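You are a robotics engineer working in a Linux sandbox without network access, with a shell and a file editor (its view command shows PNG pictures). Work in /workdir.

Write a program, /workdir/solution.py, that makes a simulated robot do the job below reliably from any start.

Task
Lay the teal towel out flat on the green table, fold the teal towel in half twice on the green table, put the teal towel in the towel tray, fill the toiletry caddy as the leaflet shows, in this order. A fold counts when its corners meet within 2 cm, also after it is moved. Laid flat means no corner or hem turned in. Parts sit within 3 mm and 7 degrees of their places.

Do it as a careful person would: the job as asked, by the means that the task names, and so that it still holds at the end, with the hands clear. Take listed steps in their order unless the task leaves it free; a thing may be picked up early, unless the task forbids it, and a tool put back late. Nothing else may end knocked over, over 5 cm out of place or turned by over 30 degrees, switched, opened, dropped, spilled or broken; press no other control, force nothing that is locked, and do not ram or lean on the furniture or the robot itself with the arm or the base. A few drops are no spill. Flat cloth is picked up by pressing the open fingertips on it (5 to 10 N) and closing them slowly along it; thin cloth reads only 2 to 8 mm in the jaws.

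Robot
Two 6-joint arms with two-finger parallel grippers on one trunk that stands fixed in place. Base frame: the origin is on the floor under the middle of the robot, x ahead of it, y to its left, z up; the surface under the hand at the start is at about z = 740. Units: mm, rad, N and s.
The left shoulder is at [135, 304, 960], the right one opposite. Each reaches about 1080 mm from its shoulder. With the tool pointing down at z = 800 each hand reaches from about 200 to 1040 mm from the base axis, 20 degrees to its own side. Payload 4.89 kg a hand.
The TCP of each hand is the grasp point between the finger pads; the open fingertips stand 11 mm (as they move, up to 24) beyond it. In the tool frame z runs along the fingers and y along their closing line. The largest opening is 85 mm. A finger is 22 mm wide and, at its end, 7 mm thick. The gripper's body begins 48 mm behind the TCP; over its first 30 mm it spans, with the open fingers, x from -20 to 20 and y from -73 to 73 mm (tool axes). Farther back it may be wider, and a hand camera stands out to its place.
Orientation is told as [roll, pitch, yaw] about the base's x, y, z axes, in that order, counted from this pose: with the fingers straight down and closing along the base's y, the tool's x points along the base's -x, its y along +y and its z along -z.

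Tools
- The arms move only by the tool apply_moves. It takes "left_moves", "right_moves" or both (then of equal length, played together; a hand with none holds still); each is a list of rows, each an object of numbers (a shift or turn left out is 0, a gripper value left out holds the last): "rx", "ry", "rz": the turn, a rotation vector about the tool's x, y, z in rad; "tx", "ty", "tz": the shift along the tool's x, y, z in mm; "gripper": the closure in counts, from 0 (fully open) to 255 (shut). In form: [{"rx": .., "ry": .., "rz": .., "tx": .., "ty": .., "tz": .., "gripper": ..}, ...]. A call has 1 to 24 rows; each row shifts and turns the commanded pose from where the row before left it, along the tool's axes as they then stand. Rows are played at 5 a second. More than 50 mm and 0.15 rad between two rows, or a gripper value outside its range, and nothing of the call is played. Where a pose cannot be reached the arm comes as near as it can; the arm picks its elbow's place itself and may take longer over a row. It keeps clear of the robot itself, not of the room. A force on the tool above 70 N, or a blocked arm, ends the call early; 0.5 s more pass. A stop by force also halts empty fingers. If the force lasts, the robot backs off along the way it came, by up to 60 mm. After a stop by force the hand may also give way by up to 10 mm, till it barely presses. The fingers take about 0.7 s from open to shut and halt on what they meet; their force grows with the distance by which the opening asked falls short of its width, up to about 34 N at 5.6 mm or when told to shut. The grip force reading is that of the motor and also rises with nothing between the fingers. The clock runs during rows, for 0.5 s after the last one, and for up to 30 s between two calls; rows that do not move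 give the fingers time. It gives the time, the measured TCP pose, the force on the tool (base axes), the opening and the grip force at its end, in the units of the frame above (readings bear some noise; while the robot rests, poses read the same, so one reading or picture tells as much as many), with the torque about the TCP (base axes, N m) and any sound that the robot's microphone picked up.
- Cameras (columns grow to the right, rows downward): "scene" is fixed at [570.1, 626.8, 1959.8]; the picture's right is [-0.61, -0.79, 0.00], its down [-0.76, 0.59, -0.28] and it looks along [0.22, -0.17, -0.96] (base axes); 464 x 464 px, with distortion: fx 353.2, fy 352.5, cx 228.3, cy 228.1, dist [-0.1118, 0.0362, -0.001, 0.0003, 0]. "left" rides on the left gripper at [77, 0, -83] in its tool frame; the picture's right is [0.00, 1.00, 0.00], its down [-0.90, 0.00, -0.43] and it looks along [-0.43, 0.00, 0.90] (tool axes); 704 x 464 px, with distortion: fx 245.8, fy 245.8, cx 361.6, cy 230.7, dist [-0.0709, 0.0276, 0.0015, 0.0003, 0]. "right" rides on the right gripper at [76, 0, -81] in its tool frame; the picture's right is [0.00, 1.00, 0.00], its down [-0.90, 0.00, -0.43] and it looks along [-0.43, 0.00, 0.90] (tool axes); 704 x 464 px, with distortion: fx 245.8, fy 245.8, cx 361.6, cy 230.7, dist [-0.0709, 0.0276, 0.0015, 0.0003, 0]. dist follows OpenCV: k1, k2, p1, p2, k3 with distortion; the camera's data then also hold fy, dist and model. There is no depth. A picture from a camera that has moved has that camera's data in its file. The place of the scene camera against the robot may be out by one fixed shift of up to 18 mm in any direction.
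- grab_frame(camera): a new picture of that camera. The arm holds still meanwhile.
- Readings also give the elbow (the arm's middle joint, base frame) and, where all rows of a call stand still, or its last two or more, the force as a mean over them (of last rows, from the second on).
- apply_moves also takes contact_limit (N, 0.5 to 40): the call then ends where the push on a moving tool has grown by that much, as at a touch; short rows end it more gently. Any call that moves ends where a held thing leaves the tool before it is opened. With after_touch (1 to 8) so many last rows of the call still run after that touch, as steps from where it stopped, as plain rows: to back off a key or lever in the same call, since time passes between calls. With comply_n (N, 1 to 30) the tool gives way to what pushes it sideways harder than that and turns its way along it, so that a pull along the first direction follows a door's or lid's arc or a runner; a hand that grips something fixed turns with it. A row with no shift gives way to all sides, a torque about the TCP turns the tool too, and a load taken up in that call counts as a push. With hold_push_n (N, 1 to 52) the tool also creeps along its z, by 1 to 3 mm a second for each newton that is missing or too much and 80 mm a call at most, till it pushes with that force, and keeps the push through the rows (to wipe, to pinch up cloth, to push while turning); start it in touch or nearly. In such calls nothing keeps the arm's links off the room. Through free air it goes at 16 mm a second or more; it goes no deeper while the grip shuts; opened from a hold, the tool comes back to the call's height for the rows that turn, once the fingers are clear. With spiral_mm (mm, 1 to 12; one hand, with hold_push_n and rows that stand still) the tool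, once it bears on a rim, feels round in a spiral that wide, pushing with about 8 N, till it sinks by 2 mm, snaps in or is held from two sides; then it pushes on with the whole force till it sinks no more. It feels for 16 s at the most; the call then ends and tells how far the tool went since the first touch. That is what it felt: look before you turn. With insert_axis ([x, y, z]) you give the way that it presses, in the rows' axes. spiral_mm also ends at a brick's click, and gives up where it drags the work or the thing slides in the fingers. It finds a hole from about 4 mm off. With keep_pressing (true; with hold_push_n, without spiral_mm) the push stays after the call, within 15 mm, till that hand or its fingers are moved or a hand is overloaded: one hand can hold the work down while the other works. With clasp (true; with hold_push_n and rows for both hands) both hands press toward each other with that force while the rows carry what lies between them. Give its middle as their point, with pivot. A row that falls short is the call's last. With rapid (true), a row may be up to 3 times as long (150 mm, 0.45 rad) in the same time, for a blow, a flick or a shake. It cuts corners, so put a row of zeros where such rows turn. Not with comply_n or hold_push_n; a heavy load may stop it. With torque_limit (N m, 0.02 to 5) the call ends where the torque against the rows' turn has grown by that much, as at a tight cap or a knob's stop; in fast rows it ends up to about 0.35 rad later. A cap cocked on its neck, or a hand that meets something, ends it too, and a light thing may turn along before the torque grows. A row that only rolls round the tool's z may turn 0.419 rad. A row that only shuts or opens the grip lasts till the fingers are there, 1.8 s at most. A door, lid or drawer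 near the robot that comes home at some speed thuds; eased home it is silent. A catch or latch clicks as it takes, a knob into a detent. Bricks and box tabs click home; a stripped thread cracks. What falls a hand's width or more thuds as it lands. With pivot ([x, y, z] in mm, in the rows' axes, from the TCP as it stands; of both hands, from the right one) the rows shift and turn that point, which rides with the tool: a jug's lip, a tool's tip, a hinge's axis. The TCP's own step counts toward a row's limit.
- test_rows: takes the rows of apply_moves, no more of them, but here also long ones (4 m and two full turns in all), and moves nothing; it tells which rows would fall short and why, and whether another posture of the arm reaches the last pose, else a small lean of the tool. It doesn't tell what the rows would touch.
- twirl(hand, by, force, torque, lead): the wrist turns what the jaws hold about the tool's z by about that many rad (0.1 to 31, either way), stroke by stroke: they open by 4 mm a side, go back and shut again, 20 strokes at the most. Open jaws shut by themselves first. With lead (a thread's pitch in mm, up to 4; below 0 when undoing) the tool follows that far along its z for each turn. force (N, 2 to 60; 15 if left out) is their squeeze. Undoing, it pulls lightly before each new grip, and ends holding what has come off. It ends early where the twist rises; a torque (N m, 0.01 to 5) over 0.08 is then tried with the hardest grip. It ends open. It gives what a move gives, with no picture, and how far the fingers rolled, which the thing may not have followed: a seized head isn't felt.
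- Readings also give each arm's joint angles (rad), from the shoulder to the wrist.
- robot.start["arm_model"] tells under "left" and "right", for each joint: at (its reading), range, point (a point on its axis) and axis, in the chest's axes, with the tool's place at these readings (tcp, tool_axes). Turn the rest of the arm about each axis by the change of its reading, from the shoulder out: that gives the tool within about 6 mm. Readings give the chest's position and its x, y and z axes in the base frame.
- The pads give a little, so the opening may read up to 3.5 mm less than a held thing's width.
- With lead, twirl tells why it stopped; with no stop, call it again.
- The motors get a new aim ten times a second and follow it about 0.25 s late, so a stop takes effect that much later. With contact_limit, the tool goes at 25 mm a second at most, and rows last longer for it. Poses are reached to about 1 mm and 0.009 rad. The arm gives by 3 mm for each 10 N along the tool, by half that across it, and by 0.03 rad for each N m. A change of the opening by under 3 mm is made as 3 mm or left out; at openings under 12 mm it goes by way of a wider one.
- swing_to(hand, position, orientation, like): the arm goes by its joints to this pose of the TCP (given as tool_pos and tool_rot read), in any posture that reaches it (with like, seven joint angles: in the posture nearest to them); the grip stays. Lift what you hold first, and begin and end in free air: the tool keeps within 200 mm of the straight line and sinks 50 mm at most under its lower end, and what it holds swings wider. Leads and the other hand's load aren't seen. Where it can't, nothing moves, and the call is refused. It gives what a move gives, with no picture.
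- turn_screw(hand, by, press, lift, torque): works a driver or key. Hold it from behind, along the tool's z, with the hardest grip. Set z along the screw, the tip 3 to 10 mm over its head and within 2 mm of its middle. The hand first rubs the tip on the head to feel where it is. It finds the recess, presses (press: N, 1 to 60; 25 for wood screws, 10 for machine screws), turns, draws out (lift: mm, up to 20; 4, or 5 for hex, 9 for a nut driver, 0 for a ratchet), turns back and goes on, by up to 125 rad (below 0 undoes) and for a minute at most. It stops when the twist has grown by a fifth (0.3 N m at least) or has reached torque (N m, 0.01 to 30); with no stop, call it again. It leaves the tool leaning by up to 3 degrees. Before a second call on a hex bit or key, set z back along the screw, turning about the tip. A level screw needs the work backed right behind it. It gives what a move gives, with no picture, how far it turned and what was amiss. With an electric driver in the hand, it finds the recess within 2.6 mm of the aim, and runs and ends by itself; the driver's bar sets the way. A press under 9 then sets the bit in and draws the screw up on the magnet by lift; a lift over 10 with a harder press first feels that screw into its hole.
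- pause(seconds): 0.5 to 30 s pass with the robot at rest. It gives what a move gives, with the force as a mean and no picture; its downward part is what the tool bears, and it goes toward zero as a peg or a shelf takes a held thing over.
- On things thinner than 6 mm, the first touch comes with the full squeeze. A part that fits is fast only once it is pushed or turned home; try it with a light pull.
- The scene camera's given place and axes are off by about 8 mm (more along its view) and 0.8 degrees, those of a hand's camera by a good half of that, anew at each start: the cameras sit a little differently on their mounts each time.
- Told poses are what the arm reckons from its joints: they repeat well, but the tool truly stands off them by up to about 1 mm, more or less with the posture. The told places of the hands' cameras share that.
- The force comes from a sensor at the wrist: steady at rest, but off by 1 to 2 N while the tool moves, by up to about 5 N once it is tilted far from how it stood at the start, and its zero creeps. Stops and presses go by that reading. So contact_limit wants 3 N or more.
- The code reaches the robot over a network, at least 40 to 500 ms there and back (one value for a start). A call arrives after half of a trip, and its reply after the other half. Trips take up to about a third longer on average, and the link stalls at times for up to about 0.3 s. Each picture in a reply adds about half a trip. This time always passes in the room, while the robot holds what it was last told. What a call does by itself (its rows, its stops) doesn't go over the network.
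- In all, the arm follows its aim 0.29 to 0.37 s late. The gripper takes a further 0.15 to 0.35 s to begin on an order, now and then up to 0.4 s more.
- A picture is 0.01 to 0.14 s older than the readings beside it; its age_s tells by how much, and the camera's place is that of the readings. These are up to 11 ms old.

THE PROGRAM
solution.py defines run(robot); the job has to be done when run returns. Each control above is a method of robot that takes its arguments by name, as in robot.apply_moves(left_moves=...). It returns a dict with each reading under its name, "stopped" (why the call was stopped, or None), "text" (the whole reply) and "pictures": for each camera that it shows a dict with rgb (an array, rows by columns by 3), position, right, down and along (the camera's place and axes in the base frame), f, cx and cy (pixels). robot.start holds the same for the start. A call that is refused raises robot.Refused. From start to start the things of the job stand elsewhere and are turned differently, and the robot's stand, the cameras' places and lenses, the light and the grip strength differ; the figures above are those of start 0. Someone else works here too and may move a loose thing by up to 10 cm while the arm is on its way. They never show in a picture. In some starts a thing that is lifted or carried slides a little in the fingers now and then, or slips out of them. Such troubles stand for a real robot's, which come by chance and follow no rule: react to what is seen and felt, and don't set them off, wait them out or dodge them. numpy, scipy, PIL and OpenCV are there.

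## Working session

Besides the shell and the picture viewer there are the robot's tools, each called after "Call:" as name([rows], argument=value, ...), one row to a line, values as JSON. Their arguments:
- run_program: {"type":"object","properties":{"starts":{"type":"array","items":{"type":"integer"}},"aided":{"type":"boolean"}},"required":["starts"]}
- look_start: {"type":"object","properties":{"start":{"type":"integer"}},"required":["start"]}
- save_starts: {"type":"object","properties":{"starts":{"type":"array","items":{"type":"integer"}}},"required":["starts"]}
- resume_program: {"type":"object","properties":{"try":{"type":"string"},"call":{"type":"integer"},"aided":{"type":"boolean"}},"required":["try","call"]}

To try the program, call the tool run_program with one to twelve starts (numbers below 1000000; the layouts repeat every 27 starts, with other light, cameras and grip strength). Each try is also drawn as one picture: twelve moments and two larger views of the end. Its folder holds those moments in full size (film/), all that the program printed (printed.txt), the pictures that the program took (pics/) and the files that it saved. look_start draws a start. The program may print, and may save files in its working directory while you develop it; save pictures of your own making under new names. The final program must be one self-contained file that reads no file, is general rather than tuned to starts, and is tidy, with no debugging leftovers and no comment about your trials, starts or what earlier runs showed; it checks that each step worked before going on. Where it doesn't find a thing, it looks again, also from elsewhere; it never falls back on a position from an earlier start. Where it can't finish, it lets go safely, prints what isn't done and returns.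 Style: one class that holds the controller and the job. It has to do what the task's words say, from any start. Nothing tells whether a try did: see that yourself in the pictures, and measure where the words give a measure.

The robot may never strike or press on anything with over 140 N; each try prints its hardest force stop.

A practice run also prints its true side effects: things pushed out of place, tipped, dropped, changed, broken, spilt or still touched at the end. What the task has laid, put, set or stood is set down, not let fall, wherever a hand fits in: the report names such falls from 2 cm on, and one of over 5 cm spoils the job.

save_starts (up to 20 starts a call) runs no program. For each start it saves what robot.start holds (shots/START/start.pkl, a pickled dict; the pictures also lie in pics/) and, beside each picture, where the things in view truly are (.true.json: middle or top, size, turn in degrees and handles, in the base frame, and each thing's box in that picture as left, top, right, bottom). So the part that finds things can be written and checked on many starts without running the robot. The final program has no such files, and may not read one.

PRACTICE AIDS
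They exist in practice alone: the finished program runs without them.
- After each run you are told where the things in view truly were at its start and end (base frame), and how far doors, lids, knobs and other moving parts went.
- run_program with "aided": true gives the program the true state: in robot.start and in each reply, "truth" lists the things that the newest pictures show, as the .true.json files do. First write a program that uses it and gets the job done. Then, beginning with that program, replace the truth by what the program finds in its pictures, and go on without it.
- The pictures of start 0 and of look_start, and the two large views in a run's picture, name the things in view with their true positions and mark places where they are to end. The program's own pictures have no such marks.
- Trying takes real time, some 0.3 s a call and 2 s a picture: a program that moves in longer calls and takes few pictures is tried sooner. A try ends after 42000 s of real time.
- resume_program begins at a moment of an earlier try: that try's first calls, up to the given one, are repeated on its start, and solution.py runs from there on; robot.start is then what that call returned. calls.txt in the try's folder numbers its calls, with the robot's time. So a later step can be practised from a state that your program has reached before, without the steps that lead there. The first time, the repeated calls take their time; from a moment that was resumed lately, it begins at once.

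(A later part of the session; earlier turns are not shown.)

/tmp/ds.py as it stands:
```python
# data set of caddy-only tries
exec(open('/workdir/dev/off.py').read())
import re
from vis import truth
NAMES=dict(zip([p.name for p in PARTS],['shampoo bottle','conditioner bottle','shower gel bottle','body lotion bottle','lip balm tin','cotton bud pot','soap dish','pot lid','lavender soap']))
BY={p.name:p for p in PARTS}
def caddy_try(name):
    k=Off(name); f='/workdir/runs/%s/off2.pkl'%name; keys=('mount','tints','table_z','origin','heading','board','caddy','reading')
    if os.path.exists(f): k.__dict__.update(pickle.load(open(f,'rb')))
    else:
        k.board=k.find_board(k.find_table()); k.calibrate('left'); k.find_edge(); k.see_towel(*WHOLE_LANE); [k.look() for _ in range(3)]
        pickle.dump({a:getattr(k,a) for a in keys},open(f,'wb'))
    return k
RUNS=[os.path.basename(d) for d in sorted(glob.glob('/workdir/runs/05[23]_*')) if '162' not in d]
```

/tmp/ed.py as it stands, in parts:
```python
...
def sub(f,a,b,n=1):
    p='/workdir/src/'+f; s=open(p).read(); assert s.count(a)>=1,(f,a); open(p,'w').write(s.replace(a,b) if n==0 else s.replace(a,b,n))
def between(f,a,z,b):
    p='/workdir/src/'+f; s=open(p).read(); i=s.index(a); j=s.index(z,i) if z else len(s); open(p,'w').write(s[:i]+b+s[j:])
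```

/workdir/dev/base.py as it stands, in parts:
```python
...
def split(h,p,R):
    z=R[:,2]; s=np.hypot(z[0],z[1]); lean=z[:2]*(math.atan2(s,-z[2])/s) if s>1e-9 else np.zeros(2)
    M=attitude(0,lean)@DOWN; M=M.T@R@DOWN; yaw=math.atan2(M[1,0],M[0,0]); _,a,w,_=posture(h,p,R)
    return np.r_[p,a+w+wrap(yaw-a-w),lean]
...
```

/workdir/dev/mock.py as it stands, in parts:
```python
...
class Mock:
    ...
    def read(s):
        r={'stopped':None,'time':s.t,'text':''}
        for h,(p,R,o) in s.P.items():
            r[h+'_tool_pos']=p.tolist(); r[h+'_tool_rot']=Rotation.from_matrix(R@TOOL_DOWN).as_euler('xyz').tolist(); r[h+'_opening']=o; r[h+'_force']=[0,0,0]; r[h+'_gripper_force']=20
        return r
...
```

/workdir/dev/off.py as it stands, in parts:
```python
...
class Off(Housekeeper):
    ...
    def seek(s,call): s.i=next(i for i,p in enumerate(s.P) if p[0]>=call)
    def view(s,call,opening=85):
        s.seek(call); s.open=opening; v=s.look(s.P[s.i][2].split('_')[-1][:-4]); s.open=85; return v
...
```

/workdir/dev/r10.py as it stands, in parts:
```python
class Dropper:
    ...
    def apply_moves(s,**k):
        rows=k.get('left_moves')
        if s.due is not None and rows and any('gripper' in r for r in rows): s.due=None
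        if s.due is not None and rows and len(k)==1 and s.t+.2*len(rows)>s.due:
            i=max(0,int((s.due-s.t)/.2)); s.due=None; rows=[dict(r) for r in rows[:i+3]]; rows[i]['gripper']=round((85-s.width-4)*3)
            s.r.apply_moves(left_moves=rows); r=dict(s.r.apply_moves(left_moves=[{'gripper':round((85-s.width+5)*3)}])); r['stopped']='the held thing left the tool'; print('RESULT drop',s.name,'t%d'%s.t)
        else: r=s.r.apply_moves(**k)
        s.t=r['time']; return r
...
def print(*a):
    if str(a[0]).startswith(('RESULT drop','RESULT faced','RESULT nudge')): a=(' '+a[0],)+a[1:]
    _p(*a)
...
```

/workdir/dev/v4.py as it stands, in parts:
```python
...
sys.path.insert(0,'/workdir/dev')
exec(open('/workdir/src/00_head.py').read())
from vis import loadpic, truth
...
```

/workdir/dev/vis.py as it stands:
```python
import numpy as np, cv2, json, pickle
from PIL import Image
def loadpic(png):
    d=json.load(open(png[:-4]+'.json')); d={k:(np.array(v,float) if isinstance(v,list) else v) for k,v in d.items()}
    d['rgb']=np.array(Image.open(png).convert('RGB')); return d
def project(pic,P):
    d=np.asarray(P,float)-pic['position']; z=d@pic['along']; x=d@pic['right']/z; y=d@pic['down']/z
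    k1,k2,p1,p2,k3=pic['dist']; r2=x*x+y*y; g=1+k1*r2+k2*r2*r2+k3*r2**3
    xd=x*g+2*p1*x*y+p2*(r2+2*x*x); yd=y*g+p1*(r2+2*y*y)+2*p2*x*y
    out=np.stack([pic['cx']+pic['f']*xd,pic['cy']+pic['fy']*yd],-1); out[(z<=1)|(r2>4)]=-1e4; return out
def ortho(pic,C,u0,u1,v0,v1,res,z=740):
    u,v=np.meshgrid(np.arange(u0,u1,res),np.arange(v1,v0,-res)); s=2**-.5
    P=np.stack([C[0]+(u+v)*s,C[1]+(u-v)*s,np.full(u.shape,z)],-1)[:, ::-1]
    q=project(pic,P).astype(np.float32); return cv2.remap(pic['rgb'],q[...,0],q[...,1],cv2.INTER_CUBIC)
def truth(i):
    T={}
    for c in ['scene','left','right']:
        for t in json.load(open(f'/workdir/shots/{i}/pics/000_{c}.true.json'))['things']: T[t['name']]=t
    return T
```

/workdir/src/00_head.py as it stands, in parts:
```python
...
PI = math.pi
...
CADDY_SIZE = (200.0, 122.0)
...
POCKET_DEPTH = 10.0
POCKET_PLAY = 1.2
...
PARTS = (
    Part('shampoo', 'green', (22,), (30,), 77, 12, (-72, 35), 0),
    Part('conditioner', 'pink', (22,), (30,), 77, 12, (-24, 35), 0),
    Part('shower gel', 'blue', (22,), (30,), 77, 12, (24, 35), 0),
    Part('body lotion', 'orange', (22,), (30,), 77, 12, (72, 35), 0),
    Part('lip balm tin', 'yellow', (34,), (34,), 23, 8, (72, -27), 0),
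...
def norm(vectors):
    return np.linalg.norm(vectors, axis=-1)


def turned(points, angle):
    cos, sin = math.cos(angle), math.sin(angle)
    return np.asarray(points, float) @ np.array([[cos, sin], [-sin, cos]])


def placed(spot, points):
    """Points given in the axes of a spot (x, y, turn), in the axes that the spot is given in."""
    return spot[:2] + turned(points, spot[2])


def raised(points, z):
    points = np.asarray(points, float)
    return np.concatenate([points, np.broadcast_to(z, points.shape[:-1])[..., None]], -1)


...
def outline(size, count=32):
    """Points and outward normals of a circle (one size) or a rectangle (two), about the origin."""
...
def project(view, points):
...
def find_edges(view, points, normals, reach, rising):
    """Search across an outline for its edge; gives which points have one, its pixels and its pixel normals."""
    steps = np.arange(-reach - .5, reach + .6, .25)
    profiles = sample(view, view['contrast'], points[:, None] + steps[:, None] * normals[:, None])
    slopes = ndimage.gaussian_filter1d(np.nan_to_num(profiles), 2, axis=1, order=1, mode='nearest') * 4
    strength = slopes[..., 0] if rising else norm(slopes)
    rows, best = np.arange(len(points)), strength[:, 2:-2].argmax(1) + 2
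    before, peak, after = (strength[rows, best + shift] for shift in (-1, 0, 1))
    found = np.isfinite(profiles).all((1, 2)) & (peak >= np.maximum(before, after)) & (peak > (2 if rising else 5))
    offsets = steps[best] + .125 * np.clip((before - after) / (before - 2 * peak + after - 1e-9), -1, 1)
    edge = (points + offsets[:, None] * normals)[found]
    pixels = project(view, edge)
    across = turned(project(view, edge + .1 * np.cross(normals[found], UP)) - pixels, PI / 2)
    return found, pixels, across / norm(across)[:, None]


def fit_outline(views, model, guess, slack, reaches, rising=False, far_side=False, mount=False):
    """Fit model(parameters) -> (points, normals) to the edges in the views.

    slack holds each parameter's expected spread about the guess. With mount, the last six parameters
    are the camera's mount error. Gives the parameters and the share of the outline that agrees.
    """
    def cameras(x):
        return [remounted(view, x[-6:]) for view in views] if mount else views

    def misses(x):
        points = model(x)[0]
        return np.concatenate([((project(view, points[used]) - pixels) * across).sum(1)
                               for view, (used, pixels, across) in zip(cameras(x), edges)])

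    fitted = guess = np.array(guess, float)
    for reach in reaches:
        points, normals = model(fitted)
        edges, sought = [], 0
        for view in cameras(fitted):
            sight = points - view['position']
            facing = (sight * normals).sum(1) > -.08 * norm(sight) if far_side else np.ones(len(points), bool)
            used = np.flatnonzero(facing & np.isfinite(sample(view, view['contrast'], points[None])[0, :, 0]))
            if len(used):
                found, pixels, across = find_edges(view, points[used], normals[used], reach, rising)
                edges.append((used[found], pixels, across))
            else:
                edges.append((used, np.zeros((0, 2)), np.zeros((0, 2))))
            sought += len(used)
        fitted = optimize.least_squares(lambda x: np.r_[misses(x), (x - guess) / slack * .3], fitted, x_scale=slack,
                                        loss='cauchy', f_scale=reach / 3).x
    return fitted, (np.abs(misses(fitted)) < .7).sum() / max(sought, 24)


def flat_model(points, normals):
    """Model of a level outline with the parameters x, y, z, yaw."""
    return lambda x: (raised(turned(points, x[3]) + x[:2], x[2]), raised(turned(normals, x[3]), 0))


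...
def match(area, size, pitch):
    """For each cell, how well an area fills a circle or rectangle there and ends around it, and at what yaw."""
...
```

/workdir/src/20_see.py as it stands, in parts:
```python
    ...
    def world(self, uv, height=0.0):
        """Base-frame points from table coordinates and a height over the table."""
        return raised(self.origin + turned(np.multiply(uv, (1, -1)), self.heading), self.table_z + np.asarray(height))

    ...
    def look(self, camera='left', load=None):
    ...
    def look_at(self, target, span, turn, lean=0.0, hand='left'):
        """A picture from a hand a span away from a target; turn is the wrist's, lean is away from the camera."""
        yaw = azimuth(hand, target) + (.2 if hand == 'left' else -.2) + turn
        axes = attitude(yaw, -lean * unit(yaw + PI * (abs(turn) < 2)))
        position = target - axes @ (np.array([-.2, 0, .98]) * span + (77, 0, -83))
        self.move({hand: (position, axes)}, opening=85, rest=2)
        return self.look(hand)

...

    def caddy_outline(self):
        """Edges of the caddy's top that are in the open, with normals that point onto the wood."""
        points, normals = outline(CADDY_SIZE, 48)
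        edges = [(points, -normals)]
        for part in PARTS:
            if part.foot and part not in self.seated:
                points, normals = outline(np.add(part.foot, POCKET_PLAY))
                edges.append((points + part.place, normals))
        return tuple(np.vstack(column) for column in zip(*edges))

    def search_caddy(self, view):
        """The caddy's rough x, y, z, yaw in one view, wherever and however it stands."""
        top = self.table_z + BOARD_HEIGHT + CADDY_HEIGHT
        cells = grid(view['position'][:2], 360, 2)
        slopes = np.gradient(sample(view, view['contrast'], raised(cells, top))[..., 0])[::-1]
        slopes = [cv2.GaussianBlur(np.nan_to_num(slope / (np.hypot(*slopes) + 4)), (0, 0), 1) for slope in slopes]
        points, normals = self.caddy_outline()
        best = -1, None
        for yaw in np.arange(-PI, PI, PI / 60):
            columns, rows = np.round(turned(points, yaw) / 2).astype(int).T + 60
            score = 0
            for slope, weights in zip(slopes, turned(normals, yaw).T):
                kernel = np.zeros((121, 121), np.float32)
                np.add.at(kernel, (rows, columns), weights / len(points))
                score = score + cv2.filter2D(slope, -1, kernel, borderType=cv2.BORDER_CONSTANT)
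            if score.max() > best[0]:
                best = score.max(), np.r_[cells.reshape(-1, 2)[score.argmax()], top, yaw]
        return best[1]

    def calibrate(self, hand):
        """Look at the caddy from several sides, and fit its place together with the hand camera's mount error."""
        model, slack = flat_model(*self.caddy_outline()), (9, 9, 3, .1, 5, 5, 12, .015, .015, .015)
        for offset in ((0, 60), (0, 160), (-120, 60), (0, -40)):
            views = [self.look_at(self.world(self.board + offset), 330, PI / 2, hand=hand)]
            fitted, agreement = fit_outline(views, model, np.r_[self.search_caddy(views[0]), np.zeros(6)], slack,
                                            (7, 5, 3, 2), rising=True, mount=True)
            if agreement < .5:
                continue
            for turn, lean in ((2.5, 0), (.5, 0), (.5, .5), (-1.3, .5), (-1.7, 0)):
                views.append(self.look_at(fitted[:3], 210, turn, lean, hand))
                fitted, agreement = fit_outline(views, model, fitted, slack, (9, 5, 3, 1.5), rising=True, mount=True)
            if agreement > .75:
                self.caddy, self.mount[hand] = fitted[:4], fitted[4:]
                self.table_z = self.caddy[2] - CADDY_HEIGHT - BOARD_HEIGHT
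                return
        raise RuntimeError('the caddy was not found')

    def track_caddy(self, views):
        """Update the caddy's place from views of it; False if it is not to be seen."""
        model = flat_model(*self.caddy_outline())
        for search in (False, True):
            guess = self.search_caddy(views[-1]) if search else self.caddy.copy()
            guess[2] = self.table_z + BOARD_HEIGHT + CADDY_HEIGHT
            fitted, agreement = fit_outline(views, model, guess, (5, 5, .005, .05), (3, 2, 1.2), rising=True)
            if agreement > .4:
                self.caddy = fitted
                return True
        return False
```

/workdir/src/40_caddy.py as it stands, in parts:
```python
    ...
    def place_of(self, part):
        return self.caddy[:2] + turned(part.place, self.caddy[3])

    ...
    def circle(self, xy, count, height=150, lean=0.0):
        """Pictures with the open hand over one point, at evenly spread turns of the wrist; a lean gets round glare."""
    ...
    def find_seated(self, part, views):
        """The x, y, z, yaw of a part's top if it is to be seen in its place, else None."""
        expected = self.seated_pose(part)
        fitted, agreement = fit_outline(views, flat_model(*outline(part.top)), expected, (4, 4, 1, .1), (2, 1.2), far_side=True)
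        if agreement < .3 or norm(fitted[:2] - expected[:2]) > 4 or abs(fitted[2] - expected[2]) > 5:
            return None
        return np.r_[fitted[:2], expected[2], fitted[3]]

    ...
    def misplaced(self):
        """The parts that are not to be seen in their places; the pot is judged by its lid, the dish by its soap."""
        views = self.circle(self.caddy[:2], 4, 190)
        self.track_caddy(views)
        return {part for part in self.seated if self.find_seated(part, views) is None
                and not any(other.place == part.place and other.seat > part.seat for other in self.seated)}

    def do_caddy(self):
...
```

View /tmp/a.png

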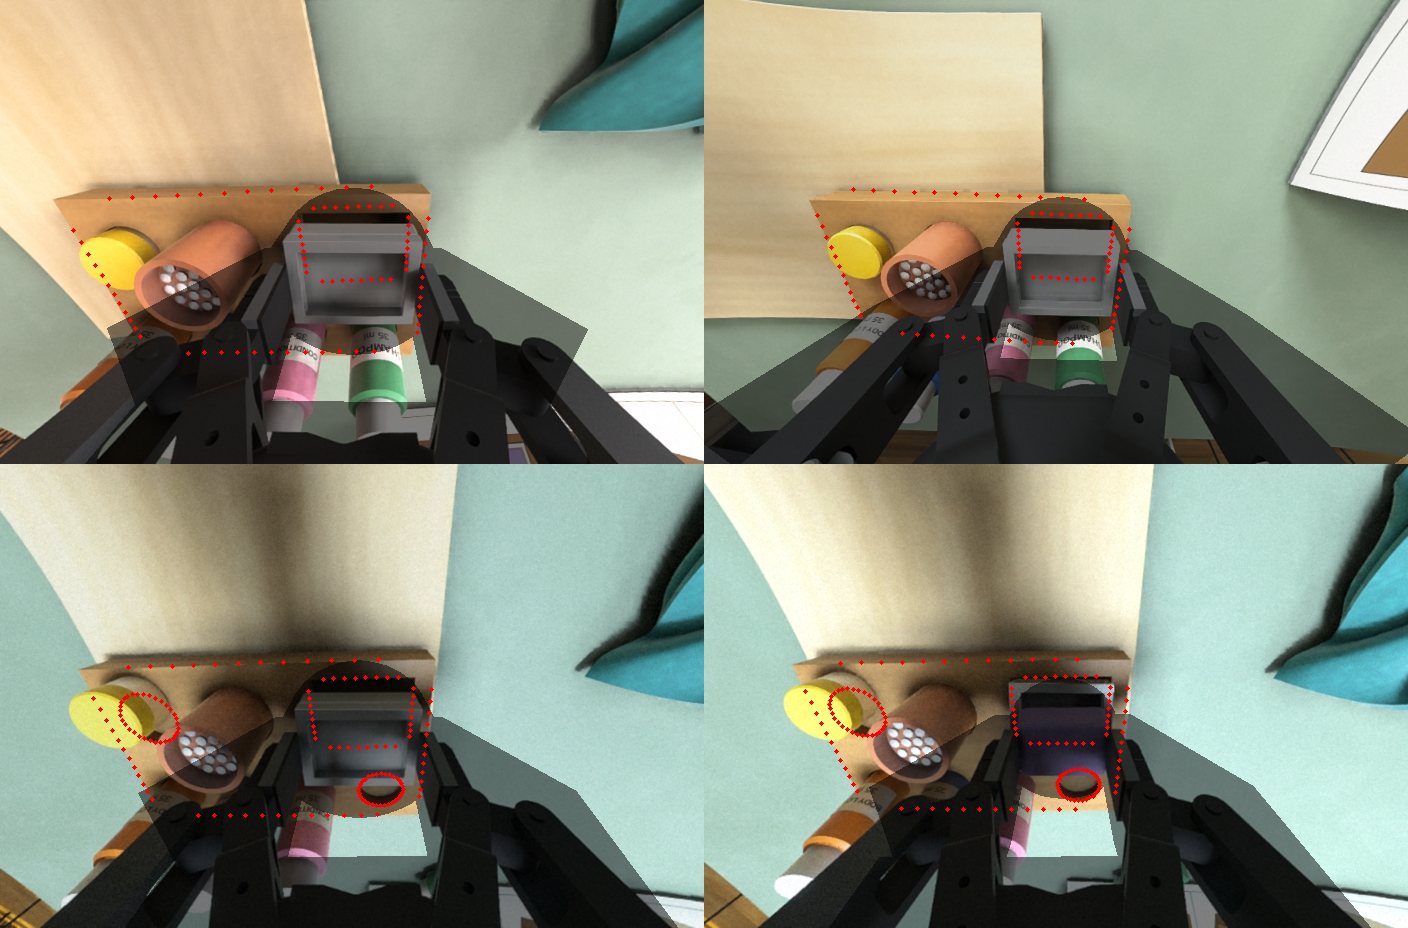

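```bash
cd /workdir; cp -r src src_054; python3 - <<'E'
exec(open('/tmp/ed.py').read())
f='00_head.py'
sub(f,"    strength = slopes[..., 0] if rising else norm(slopes)\n","    strength = np.where(rising[:, None], slopes[..., 0], norm(slopes))\n")
sub(f,"(peak > (2 if rising else 5))","(peak > np.where(rising, 2, 5))")
sub(f,'''    slack holds each parameter's expected spread about the guess. With mount, the last six parameters
    are the camera's mount error. Gives the parameters and the share of the outline that agrees.
''','''    slack holds each parameter's expected spread about the guess. rising marks the points whose normals lead onto wood,
    far_side those that count only where they face away from the camera. With mount, the last six parameters
    are the camera's mount error. Gives the parameters and the share of the outline that agrees.
''')
sub(f,"            facing = (sight * normals).sum(1) > -.08 * norm(sight) if far_side else np.ones(len(points), bool)\n","            facing = far_side * (sight * normals).sum(1) > -.08 * norm(sight)\n")
sub(f,"normals[used], reach, rising)\n","normals[used], reach, np.broadcast_to(rising, len(points))[used])\n")
sub(f,'''def flat_model(points, normals):
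    """Model of a level outline with the parameters x, y, z, yaw."""
    return lambda x: (raised(turned(points, x[3]) + x[:2], x[2]), raised''','''def flat_model(points, normals, heights=0):
    """Model of level outlines with the parameters x, y, z, yaw."""
    return lambda x: (raised(turned(points, x[3]) + x[:2], x[2] + heights), raised''')
f='20_see.py'
between(f,"    def caddy_outline(","    def search_caddy",'''    def uppermost(self):
        """The seated parts that no other one covers."""
        return [part for part in PARTS if part in self.seated
                and not any(other.place == part.place and other.seat > part.seat for other in self.seated)]

    def caddy_edges(self):
        """Edges of the caddy and its parts: points, outward normals, heights over its top and whether they bound a pocket."""
        shapes = [(CADDY_SIZE, (0, 0), 0, False)]
        shapes += [(np.add(part.foot, POCKET_PLAY), part.place, 0, True) for part in PARTS if part.foot and part not in self.seated]
        shapes += [(part.top, part.place, part.seat + part.height - POCKET_DEPTH, False) for part in self.uppermost()]
        edges = [(point + place, normal, height, pocket) for size, place, height, pocket in shapes
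                 for point, normal in zip(*outline(size, 48 if size is CADDY_SIZE else 32))]
        return [np.array(column) for column in zip(*edges)]

    def fit_caddy(self, views, guess, slack, reaches):
        points, normals, heights, pockets = self.caddy_edges()
        return fit_outline(views, flat_model(points, normals, heights), guess, slack, reaches, pockets, ~pockets, mount=len(guess) > 4)

''')
sub(f,'''        points, normals = self.caddy_outline()
        best = -1, None
        for yaw in np.arange(-PI, PI, PI / 60):
''','''        points, normals, heights, pockets = self.caddy_edges()
        normals *= np.select([pockets, heights == 0], [1, -1])[:, None]
        best = -1, None
        for yaw in self.caddy[3] + np.arange(-1, 1, .05) if self.seated else np.arange(-PI, PI, .05):
''')
sub(f,'''in one view, wherever and however it stands."""''','''in one view, wherever it stands."""''')
between(f,"        model, slack = flat_model(*self.caddy_outline())","            if agreement > .75:",'''        slack = 9, 9, 3, .1, 5, 5, 12, .015, .015, .015
        for offset in ((0, 60), (0, 160), (-120, 60), (0, -40)):
            views = [self.look_at(self.world(self.board + offset), 330, PI / 2, hand=hand)]
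            fitted, agreement = self.fit_caddy(views, np.r_[self.search_caddy(views[0]), np.zeros(6)], slack, (7, 5, 3, 2))
            if agreement < .5:
                continue
            for turn, lean in ((2.5, 0), (.5, 0), (.5, .5), (-1.3, .5), (-1.7, 0)):
                views.append(self.look_at(fitted[:3], 210, turn, lean, hand))
                fitted, agreement = self.fit_caddy(views, fitted, slack, (9, 5, 3, 1.5))
''')
sub(f,"        model = flat_model(*self.caddy_outline())\n","")
sub(f,"fit_outline(views, model, guess, (5, 5, .005, .05), (3, 2, 1.2), rising=True)","self.fit_caddy(views, guess, (5, 5, .005, .05), (3, 2, 1.2))")
sub('40_caddy.py','''        return {part for part in self.seated if self.find_seated(part, views) is None
                and not any(other.place == part.place and other.seat > part.seat for other in self.seated)}
''','''        return {part for part in self.uppermost() if self.find_seated(part, views) is None}
''')
E
grep -n "caddy_outline\|find_edges(" src/*.py dev/tail*.py; cat /tmp/c5.py
cat > /tmp/d11.py <<'E'
exec(open('/tmp/ds.py').read())
R=[os.path.basename(d) for d in sorted(glob.glob('/workdir/runs/05[234]_*')) if d[-3:] not in ('162','201','184','174')]
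A=[]
for name in R[int(sys.argv[1])::2]:
    L=open('/workdir/runs/%s/log.txt'%name).read().split('\n'); k=caddy_try(name); cur=None; drops=0; prev=''; o=''; logged=k.caddy.copy()
    for l in L:
        drops+="RESULT drop" in l
        if 'seat True' in l: k.seated.add(cur)
        m=re.match(r'#(\d+) t\d+ inspect (.*?) \[',l)
        if m: cur=BY[m.group(2)]
        m=re.match(r'#(\d+) .*  caddy (\w+) (\S+) \[(.*?)\]',l)
        if m:
            e=np.array(m.group(4).split(),float)/[1,1,1,57.3]; logged=logged+e
            if ('take True' in prev or 'bring' in prev or 'caddy False' in prev):
                k.seek(int(m.group(1))+drops); k.open=cur.top[0]; v=k.look(load=cur)
                p0=k.place_of(cur); k.caddy,a=k.fit_caddy([v],k.caddy,(5,5,.005,.05),(3,2,1.2)); u=norm(k.place_of(cur)-p0)
                w=norm(k.place_of(cur)-placed(logged[[0,1,3]],cur.place)); A.append((PARTS.index(cur),a,float(m.group(3)),u,norm(e[:2]),w))
                if a<.55 or u>2.5 or w>2: print(name[-3:],m.group(1),cur.name,'a %.2f (old %s) update %.1f (old %.1f) vs old %.1f'%(a,m.group(3),u,norm(e[:2]),w))
        prev=l
A=np.array(A); np.set_printoptions(precision=2)
for i in range(9): print(PARTS[i].name,np.median(A[A[:,0]==i,1:],0))
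E
(python3 /tmp/d11.py 0 > /tmp/o0.txt 2>&1 &  python3 /tmp/d11.py 1 > /tmp/o1.txt 2>&1; wait); cat /tmp/o0.txt /tmp/o1.txt
```

```text
src/00_head.py:239:def find_edges(view, points, normals, reach, rising):
src/00_head.py:279:                found, pixels, across = find_edges(view, points[used], normals[used], reach, np.broadcast_to(rising, len(points))[used])
exec(open('/workdir/dev/off.py').read())
import time
_f=fit_outline; AG=[]
def fit_outline(*a,**k):
    r=_f(*a,**k); AG.append(r[1]); return r
_m=Off.meta; rng=np.random.default_rng(0)
def meta(s,i):
    j=_m(s,i)
    if 'scene' not in s.P[i][2]:
        v=remounted(dict(told=(j['position'],np.array([j['right'],j['down'],j['along']]))),E); j['position']=v['position']; j['right'],j['down'],j['along']=v['axes']
    return j
Off.meta=meta
for name in sys.argv[2:]:
    E=rng.normal(size=6)*(3,3,8,.008,.008,.008)*float(sys.argv[1]); AG.clear()
    k=Off(name); k.board=k.find_board(k.find_table()); h='left' if 'left' in k.P[1][2] else 'right'; t=time.time()
    try: k.calibrate(h); print(name,k.caddy*[1,1,1,57.3],k.mount[h]*[1,1,1,57,57,57],' '.join('%.2f'%a for a in AG),'%.1f'%(time.time()-t))
    except Exception as e: print(name,'FAIL',AG)
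116 297 soap a 0.53 (old 0.58) update 0.5 (old 0.8) vs old 0.8
137 266 soap dish a 0.48 (old 0.74) update 0.7 (old 0.1) vs old 0.9
137 307 soap dish a 0.39 (old 0.55) update 0.3 (old 0.2) vs old 1.2
137 353 soap a 0.32 (old 0.57) update 1.3 (old 0.4) vs old 0.9
150 228 soap dish a 0.42 (old 0.38) update 3.1 (old 0.0) vs old 3.0
150 231 soap dish a 0.54 (old 0.54) update 1.3 (old 1.1) vs old 5.0
150 281 soap a 0.48 (old 0.47) update 0.7 (old 0.4) vs old 1.8
157 213 cotton bud pot a 0.80 (old 0.65) update 4.2 (old 3.0) vs old 4.5
157 238 soap dish a 0.67 (old 0.61) update 1.5 (old 2.5) vs old 6.4
157 247 soap dish a 0.75 (old 0.58) update 2.6 (old 5.3) vs old 8.8
157 280 soap dish a 0.84 (old 0.96) update 1.0 (old 3.3) vs old 5.5
157 291 soap dish a 0.75 (old 0.50) update 3.6 (old 3.2) vs old 1.3
161 252 soap dish a 0.52 (old 0.54) update 0.5 (old 0.7) vs old 1.1
161 300 soap a 0.43 (old 0.57) update 0.7 (old 0.5) vs old 0.7
166 485 soap dish a 0.51 (old 0.50) update 3.1 (old 1.7) vs old 2.3
172 632 cotton bud pot a 0.48 (old 0.40) update 0.5 (old 1.7) vs old 1.7
172 659 soap dish a 0.21 (old 0.17) update 3.1 (old 0.0) vs old 3.1
172 815 soap a 0.36 (old 0.21) update 3.9 (old 0.0) vs old 1.3
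172 954 soap a 0.41 (old 0.34) update 3.4 (old 0.0) vs old 3.0
172 957 soap a 0.50 (old 0.59) update 1.2 (old 2.5) vs old 0.4
180 397 cotton bud pot a 0.51 (old 0.67) update 0.4 (old 0.5) vs old 0.1
180 464 soap dish a 0.52 (old 0.62) update 0.5 (old 0.4) vs old 0.4
180 590 soap a 0.54 (old 0.65) update 1.2 (old 0.6) vs old 0.4
203 385 soap dish a 0.52 (old 0.68) update 1.4 (old 0.4) vs old 0.9
203 409 soap dish a 0.49 (old 0.68) update 1.0 (old 0.4) vs old 1.0
203 500 soap a 0.44 (old 0.67) update 1.0 (old 0.1) vs old 1.5
shampoo [0.96 0.94 0.22 0.42 0.08]
conditioner [0.89 0.92 0.29 0.4  0.1 ]
shower gel [0.9  0.89 0.27 0.31 0.14]
body lotion [0.81 0.88 0.34 0.36 0.22]
lip balm tin [0.81 0.84 0.44 0.54 0.2 ]
cotton bud pot [0.76 0.8  0.4  0.58 0.31]
soap dish [0.6  0.63 0.89 0.5  1.04]
pot lid [0.84 0.9  0.56 0.4  0.36]
soap [0.53 0.61 0.87 0.5  0.74]
117 240 soap dish a 0.53 (old 0.54) update 1.7 (old 1.1) vs old 1.7
117 249 soap dish a 0.74 (old 0.58) update 1.9 (old 1.1) vs old 3.1
117 300 soap a 0.55 (old 0.61) update 0.5 (old 0.5) vs old 1.2
140 297 soap a 0.54 (old 0.77) update 1.2 (old 0.1) vs old 0.9
148 297 soap a 0.61 (old 0.61) update 2.1 (old 0.3) vs old 2.6
158 360 soap a 0.56 (old 0.57) update 1.0 (old 1.7) vs old 3.0
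164 475 soap dish a 0.54 (old 0.42) update 1.4 (old 1.2) vs old 0.5
164 642 soap a 0.41 (old 0.42) update 0.5 (old 1.1) vs old 1.2
171 356 cotton bud pot a 0.85 (old 0.51) update 0.3 (old 3.8) vs old 3.8
171 398 cotton bud pot a 0.93 (old 0.45) update 0.1 (old 2.2) vs old 2.4
171 445 soap dish a 0.71 (old 0.43) update 0.4 (old 3.7) vs old 2.5
171 502 pot lid a 0.98 (old 0.86) update 0.4 (old 3.8) vs old 4.1
171 550 soap a 0.53 (old 0.48) update 1.7 (old 4.5) vs old 4.2
185 1223 soap a 0.17 (old 0.83) update 4.5 (old 0.7) vs old 7.8
189 564 soap a 0.52 (old 0.52) update 0.5 (old 1.7) vs old 2.3
193 392 soap dish a 0.53 (old 0.56) update 1.1 (old 0.6) vs old 0.7
193 443 pot lid a 0.92 (old 0.90) update 3.3 (old 0.5) vs old 0.2
193 466 soap a 0.67 (old 0.62) update 0.3 (old 55.6) vs old 126.6
198 320 cotton bud pot a 0.70 (old 0.45) update 0.1 (old 3.4) vs old 2.8
198 372 soap dish a 0.58 (old 0.25) update 3.7 (old 0.0) vs old 3.9
198 426 pot lid a 0.84 (old 0.87) update 1.7 (old 4.8) vs old 3.8
198 493 soap a 0.45 (old 0.41) update 0.9 (old 4.9) vs old 5.5
204 474 soap dish a 0.69 (old 0.62) update 1.7 (old 0.2) vs old 2.2
211 411 soap dish a 0.42 (old 0.47) update 0.7 (old 0.5) vs old 1.1
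211 618 soap a 0.42 (old 0.50) update 0.1 (old 1.0) vs old 1.5
shampoo [0.94 0.93 0.25 0.51 0.11]
conditioner [0.93 0.92 0.28 0.4  0.11]
shower gel [0.91 0.92 0.24 0.36 0.15]
body lotion [0.85 0.89 0.22 0.45 0.23]
lip balm tin [0.84 0.82 0.41 0.36 0.21]
cotton bud pot [0.8  0.77 0.38 0.6  0.22]
soap dish [0.67 0.59 0.65 0.5  1.03]
pot lid [0.81 0.85 0.66 0.42 0.38]
soap [0.56 0.57 0.56 0.9  1.46]
```

```bash
cd /workdir; python3 - <<'E'
s=open('/tmp/d11.py').read()
s=s.replace("for name in R[int(sys.argv[1])::2]:","IM=[]; W=sys.argv[1:]\nfor name in [r for r in R if r[-3:] in [w[:3] for w in W]]:")
s=s.replace("                if a<.55","""                if name[-3:]+':'+m.group(1) in W:
                    im=v['rgb'].copy(); im[v['hidden']]//=2; P,N,H,K=k.caddy_edges(); P,N=flat_model(P,N,H)(k.caddy); S=P-v['position']
                    for q in project(v,P[K|((S*N).sum(1)>-.08*norm(S))]): cv2.circle(im,tuple(int(round(x)) for x in q),1,(255,0,0),-1)
                    IM.append(im)
                if 0 and a<.55""").replace("or u>2.5 or w>2","").split("A=np.array(A)")[0]+"cv2.imwrite('/tmp/a.png',np.vstack([np.hstack(IM[:2]),np.hstack(IM[2:])])[...,::-1])"
open('/tmp/d12.py','w').write(s)
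E
python3 /tmp/d12.py 137:353 137:307 150:228 198:372
```

```text
(no output)
```

View /tmp/a.png

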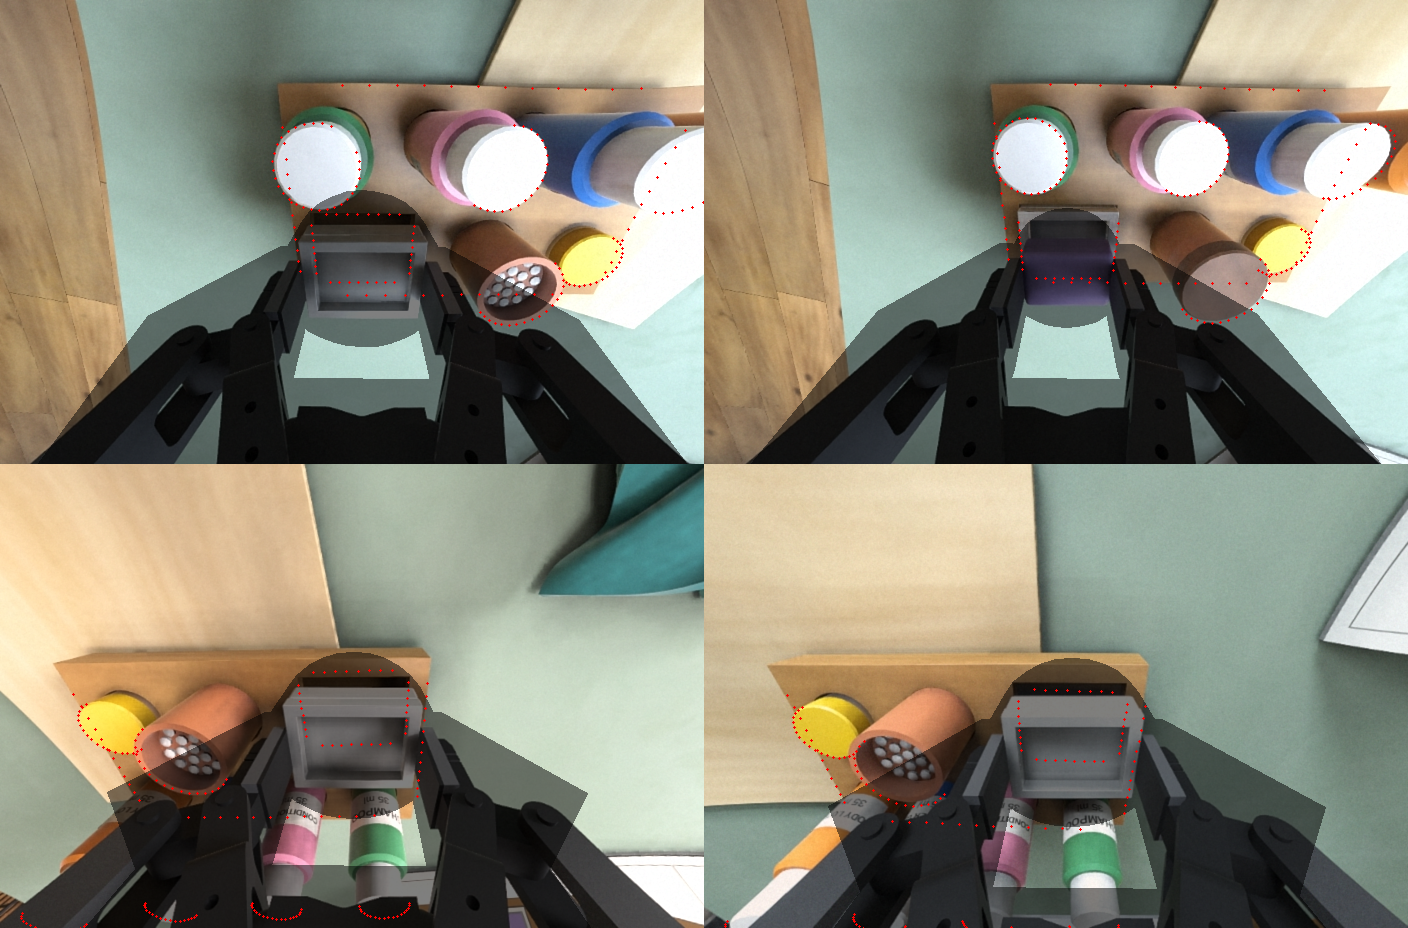

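```bash
cd /workdir; grep -c "seat False" runs/05[234]_*/log.txt | grep -v ":0"; cat runs/05[234]_*/log.txt | grep -c "seat True"; cat > /tmp/d13.py <<'E'
exec(open('/tmp/ds.py').read())
R=[os.path.basename(d) for d in sorted(glob.glob('/workdir/runs/052_*'))]
A=[];B=[];C=[]
for name in R[int(sys.argv[1])::2]:
    L=open('/workdir/runs/%s/log.txt'%name).read().split('\n'); k=caddy_try(name); cur=None; prev=''
    for l in L:
        if 'seat True' in l: k.seated.add(cur)
        m=re.match(r'#(\d+) t\d+ inspect (.*?) \[',l)
        if m: cur=BY[m.group(2)]
        m=re.match(r'#(\d+) .*  caddy (\w+) (\S+) \[(.*?)\]',l)
        if m:
            c=int(m.group(1)); S=((5,5,.005,.05),(3,2,1.2))
            if 'bring' in prev:
                k.seek(c); k.open=cur.top[0]; v=k.look(load=cur)
                a=k.fit_caddy([v],k.caddy,(1,1,1,.01),(2,1.2))[1]
                wrong=[k.fit_caddy([v],k.caddy+np.r_[turned(d,k.caddy[3]),0,0],(1,1,1,.01),(2,1.2))[1] for d in ((10,0),(0,10),(-30,0),(20,20))]
                f=k.fit_caddy([v],k.caddy,*S)[0]
                A.append((PARTS.index(cur),a,max(wrong),*turned(placed(f[[0,1,3]],cur.place)-k.place_of(cur),-f[3])))
                if cur.name not in ('soap','soap dish'): k.caddy=f
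            elif ' face ' in prev or len(k.seated)==9:
                V=[k.view(c) for c in [p[0] for p in k.P if p[0]<=c][-4:]]
                k.caddy,a=k.fit_caddy(V,k.caddy,*S); f=k.fit_caddy(V[::2],k.caddy,*S)[0]
                B.append((len(k.seated),a,norm(f[:2]-k.caddy[:2]),abs(f[3]-k.caddy[3])*100))
                if len(k.seated) in (4,9):
                    g,b=k.fit_caddy(V[::2],k.search_caddy(V[2]),*S); C.append('%d %.2f e%.0f'%(len(k.seated),b,norm(g[:2]-k.caddy[:2])))
        prev=l
A=np.array(A); B=np.array(B); np.set_printoptions(precision=2)
for i in range(9): a=A[A[:,0]==i]; print(PARTS[i].name,np.sort(a[:,1]),'wrong max %.2f'%a[:,2].max(),'mean',a[:,3:].mean(0),'sd',a[:,3:].std(0))
for i in (1,4,9): b=B[B[:,0]==i]; print(i,b[:,1].min(),b[:,2:].mean(0),b[:,2:].max(0))
print(C)
E
(python3 /tmp/d13.py 0 > /tmp/o0.txt 2>&1 &  python3 /tmp/d13.py 1 > /tmp/o1.txt 2>&1; wait); cat /tmp/o0.txt /tmp/o1.txt
```

```text
runs/052_start117/log.txt:1
runs/052_start155/log.txt:1
runs/052_start157/log.txt:3
runs/053_start166/log.txt:1
runs/053_start174/log.txt:1
runs/054_start201/log.txt:10
289
shampoo [0.93 0.96 0.97 0.97 0.98 0.99] wrong max 0.32 mean [-0.03 -0.04] sd [0.12 0.14]
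conditioner [0.85 0.92 0.93 0.94 0.95 0.99] wrong max 0.24 mean [-0.03 -0.15] sd [0.18 0.19]
shower gel [0.81 0.83 0.92 0.94 0.94 0.96] wrong max 0.26 mean [-0.   -0.06] sd [0.18 0.3 ]
body lotion [0.76 0.87 0.87 0.89 0.9  0.91] wrong max 0.29 mean [-0.06 -0.15] sd [0.17 0.24]
lip balm tin [0.69 0.73 0.76 0.81 0.84 0.95] wrong max 0.40 mean [-0.56  0.18] sd [0.28 0.21]
cotton bud pot [0.64 0.75 0.76 0.79 0.91 0.91] wrong max 0.96 mean [0.33 0.77] sd [0.36 1.56]
soap dish [0.45 0.49 0.55 0.57 0.61 0.67 0.67 0.71 0.73 0.74 0.76] wrong max 0.58 mean [ 0.87 -1.1 ] sd [0.64 1.92]
pot lid [0.79 0.8  0.87 0.87 0.87 0.9 ] wrong max 0.63 mean [ 0.25 -1.05] sd [0.53 2.31]
soap [0.41 0.45 0.49 0.54 0.7  0.74] wrong max 0.37 mean [0.34 0.44] sd [0.12 0.98]
1 0.8580931263858093 [0.1  0.03] [0.14 0.05]
4 0.7797297297297298 [0.11 0.04] [0.19 0.15]
9 0.7061068702290076 [0.1  0.08] [0.16 0.17]
['4 0.80 e0', '9 0.14 e199', '4 0.79 e0', '9 0.68 e0', '4 0.75 e0', '9 0.14 e114', '4 0.81 e0', '9 0.74 e0', '4 0.82 e0', '9 0.87 e0', '4 0.82 e0', '9 0.15 e198']
shampoo [0.94 0.95 0.95 0.97 0.97 1.  ] wrong max 0.25 mean [-0.08 -0.12] sd [0.19 0.17]
conditioner [0.89 0.9  0.9  0.9  0.91 0.95] wrong max 0.24 mean [0.17 0.09] sd [0.1  0.19]
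shower gel [0.82 0.85 0.87 0.89 0.89 0.9 ] wrong max 0.24 mean [0.07 0.09] sd [0.12 0.16]
body lotion [0.81 0.86 0.87 0.88 0.91 0.94] wrong max 0.29 mean [0.15 0.1 ] sd [0.17 0.12]
lip balm tin [0.77 0.82 0.85 0.86 0.88 0.93] wrong max 0.44 mean [-0.25  0.32] sd [0.68 0.31]
cotton bud pot [0.67 0.67 0.7  0.72 0.79 0.87] wrong max 0.58 mean [ 0.03 -0.49] sd [0.39 0.23]
soap dish [0.51 0.65 0.67 0.67 0.73 0.74 0.77 0.78] wrong max 0.46 mean [0.15 0.66] sd [0.86 1.14]
pot lid [0.69 0.83 0.85 0.86 0.87 0.88] wrong max 0.56 mean [ 0.02 -0.22] sd [0.35 0.35]
soap [0.61 0.62 0.7  0.7  0.71 0.73] wrong max 0.41 mean [0.03 0.55] sd [0.35 0.95]
1 0.9013785790031813 [0.08 0.03] [0.12 0.06]
4 0.7424242424242424 [0.1  0.08] [0.17 0.15]
9 0.7291139240506329 [0.09 0.07] [0.13 0.16]
['4 0.74 e0', '9 0.15 e197', '4 0.81 e0', '9 0.05 e111', '4 0.85 e0', '9 0.18 e199', '4 0.80 e0', '9 0.06 e112', '4 0.78 e0', '9 0.16 e199', '4 0.84 e0', '9 0.04 e118']
```

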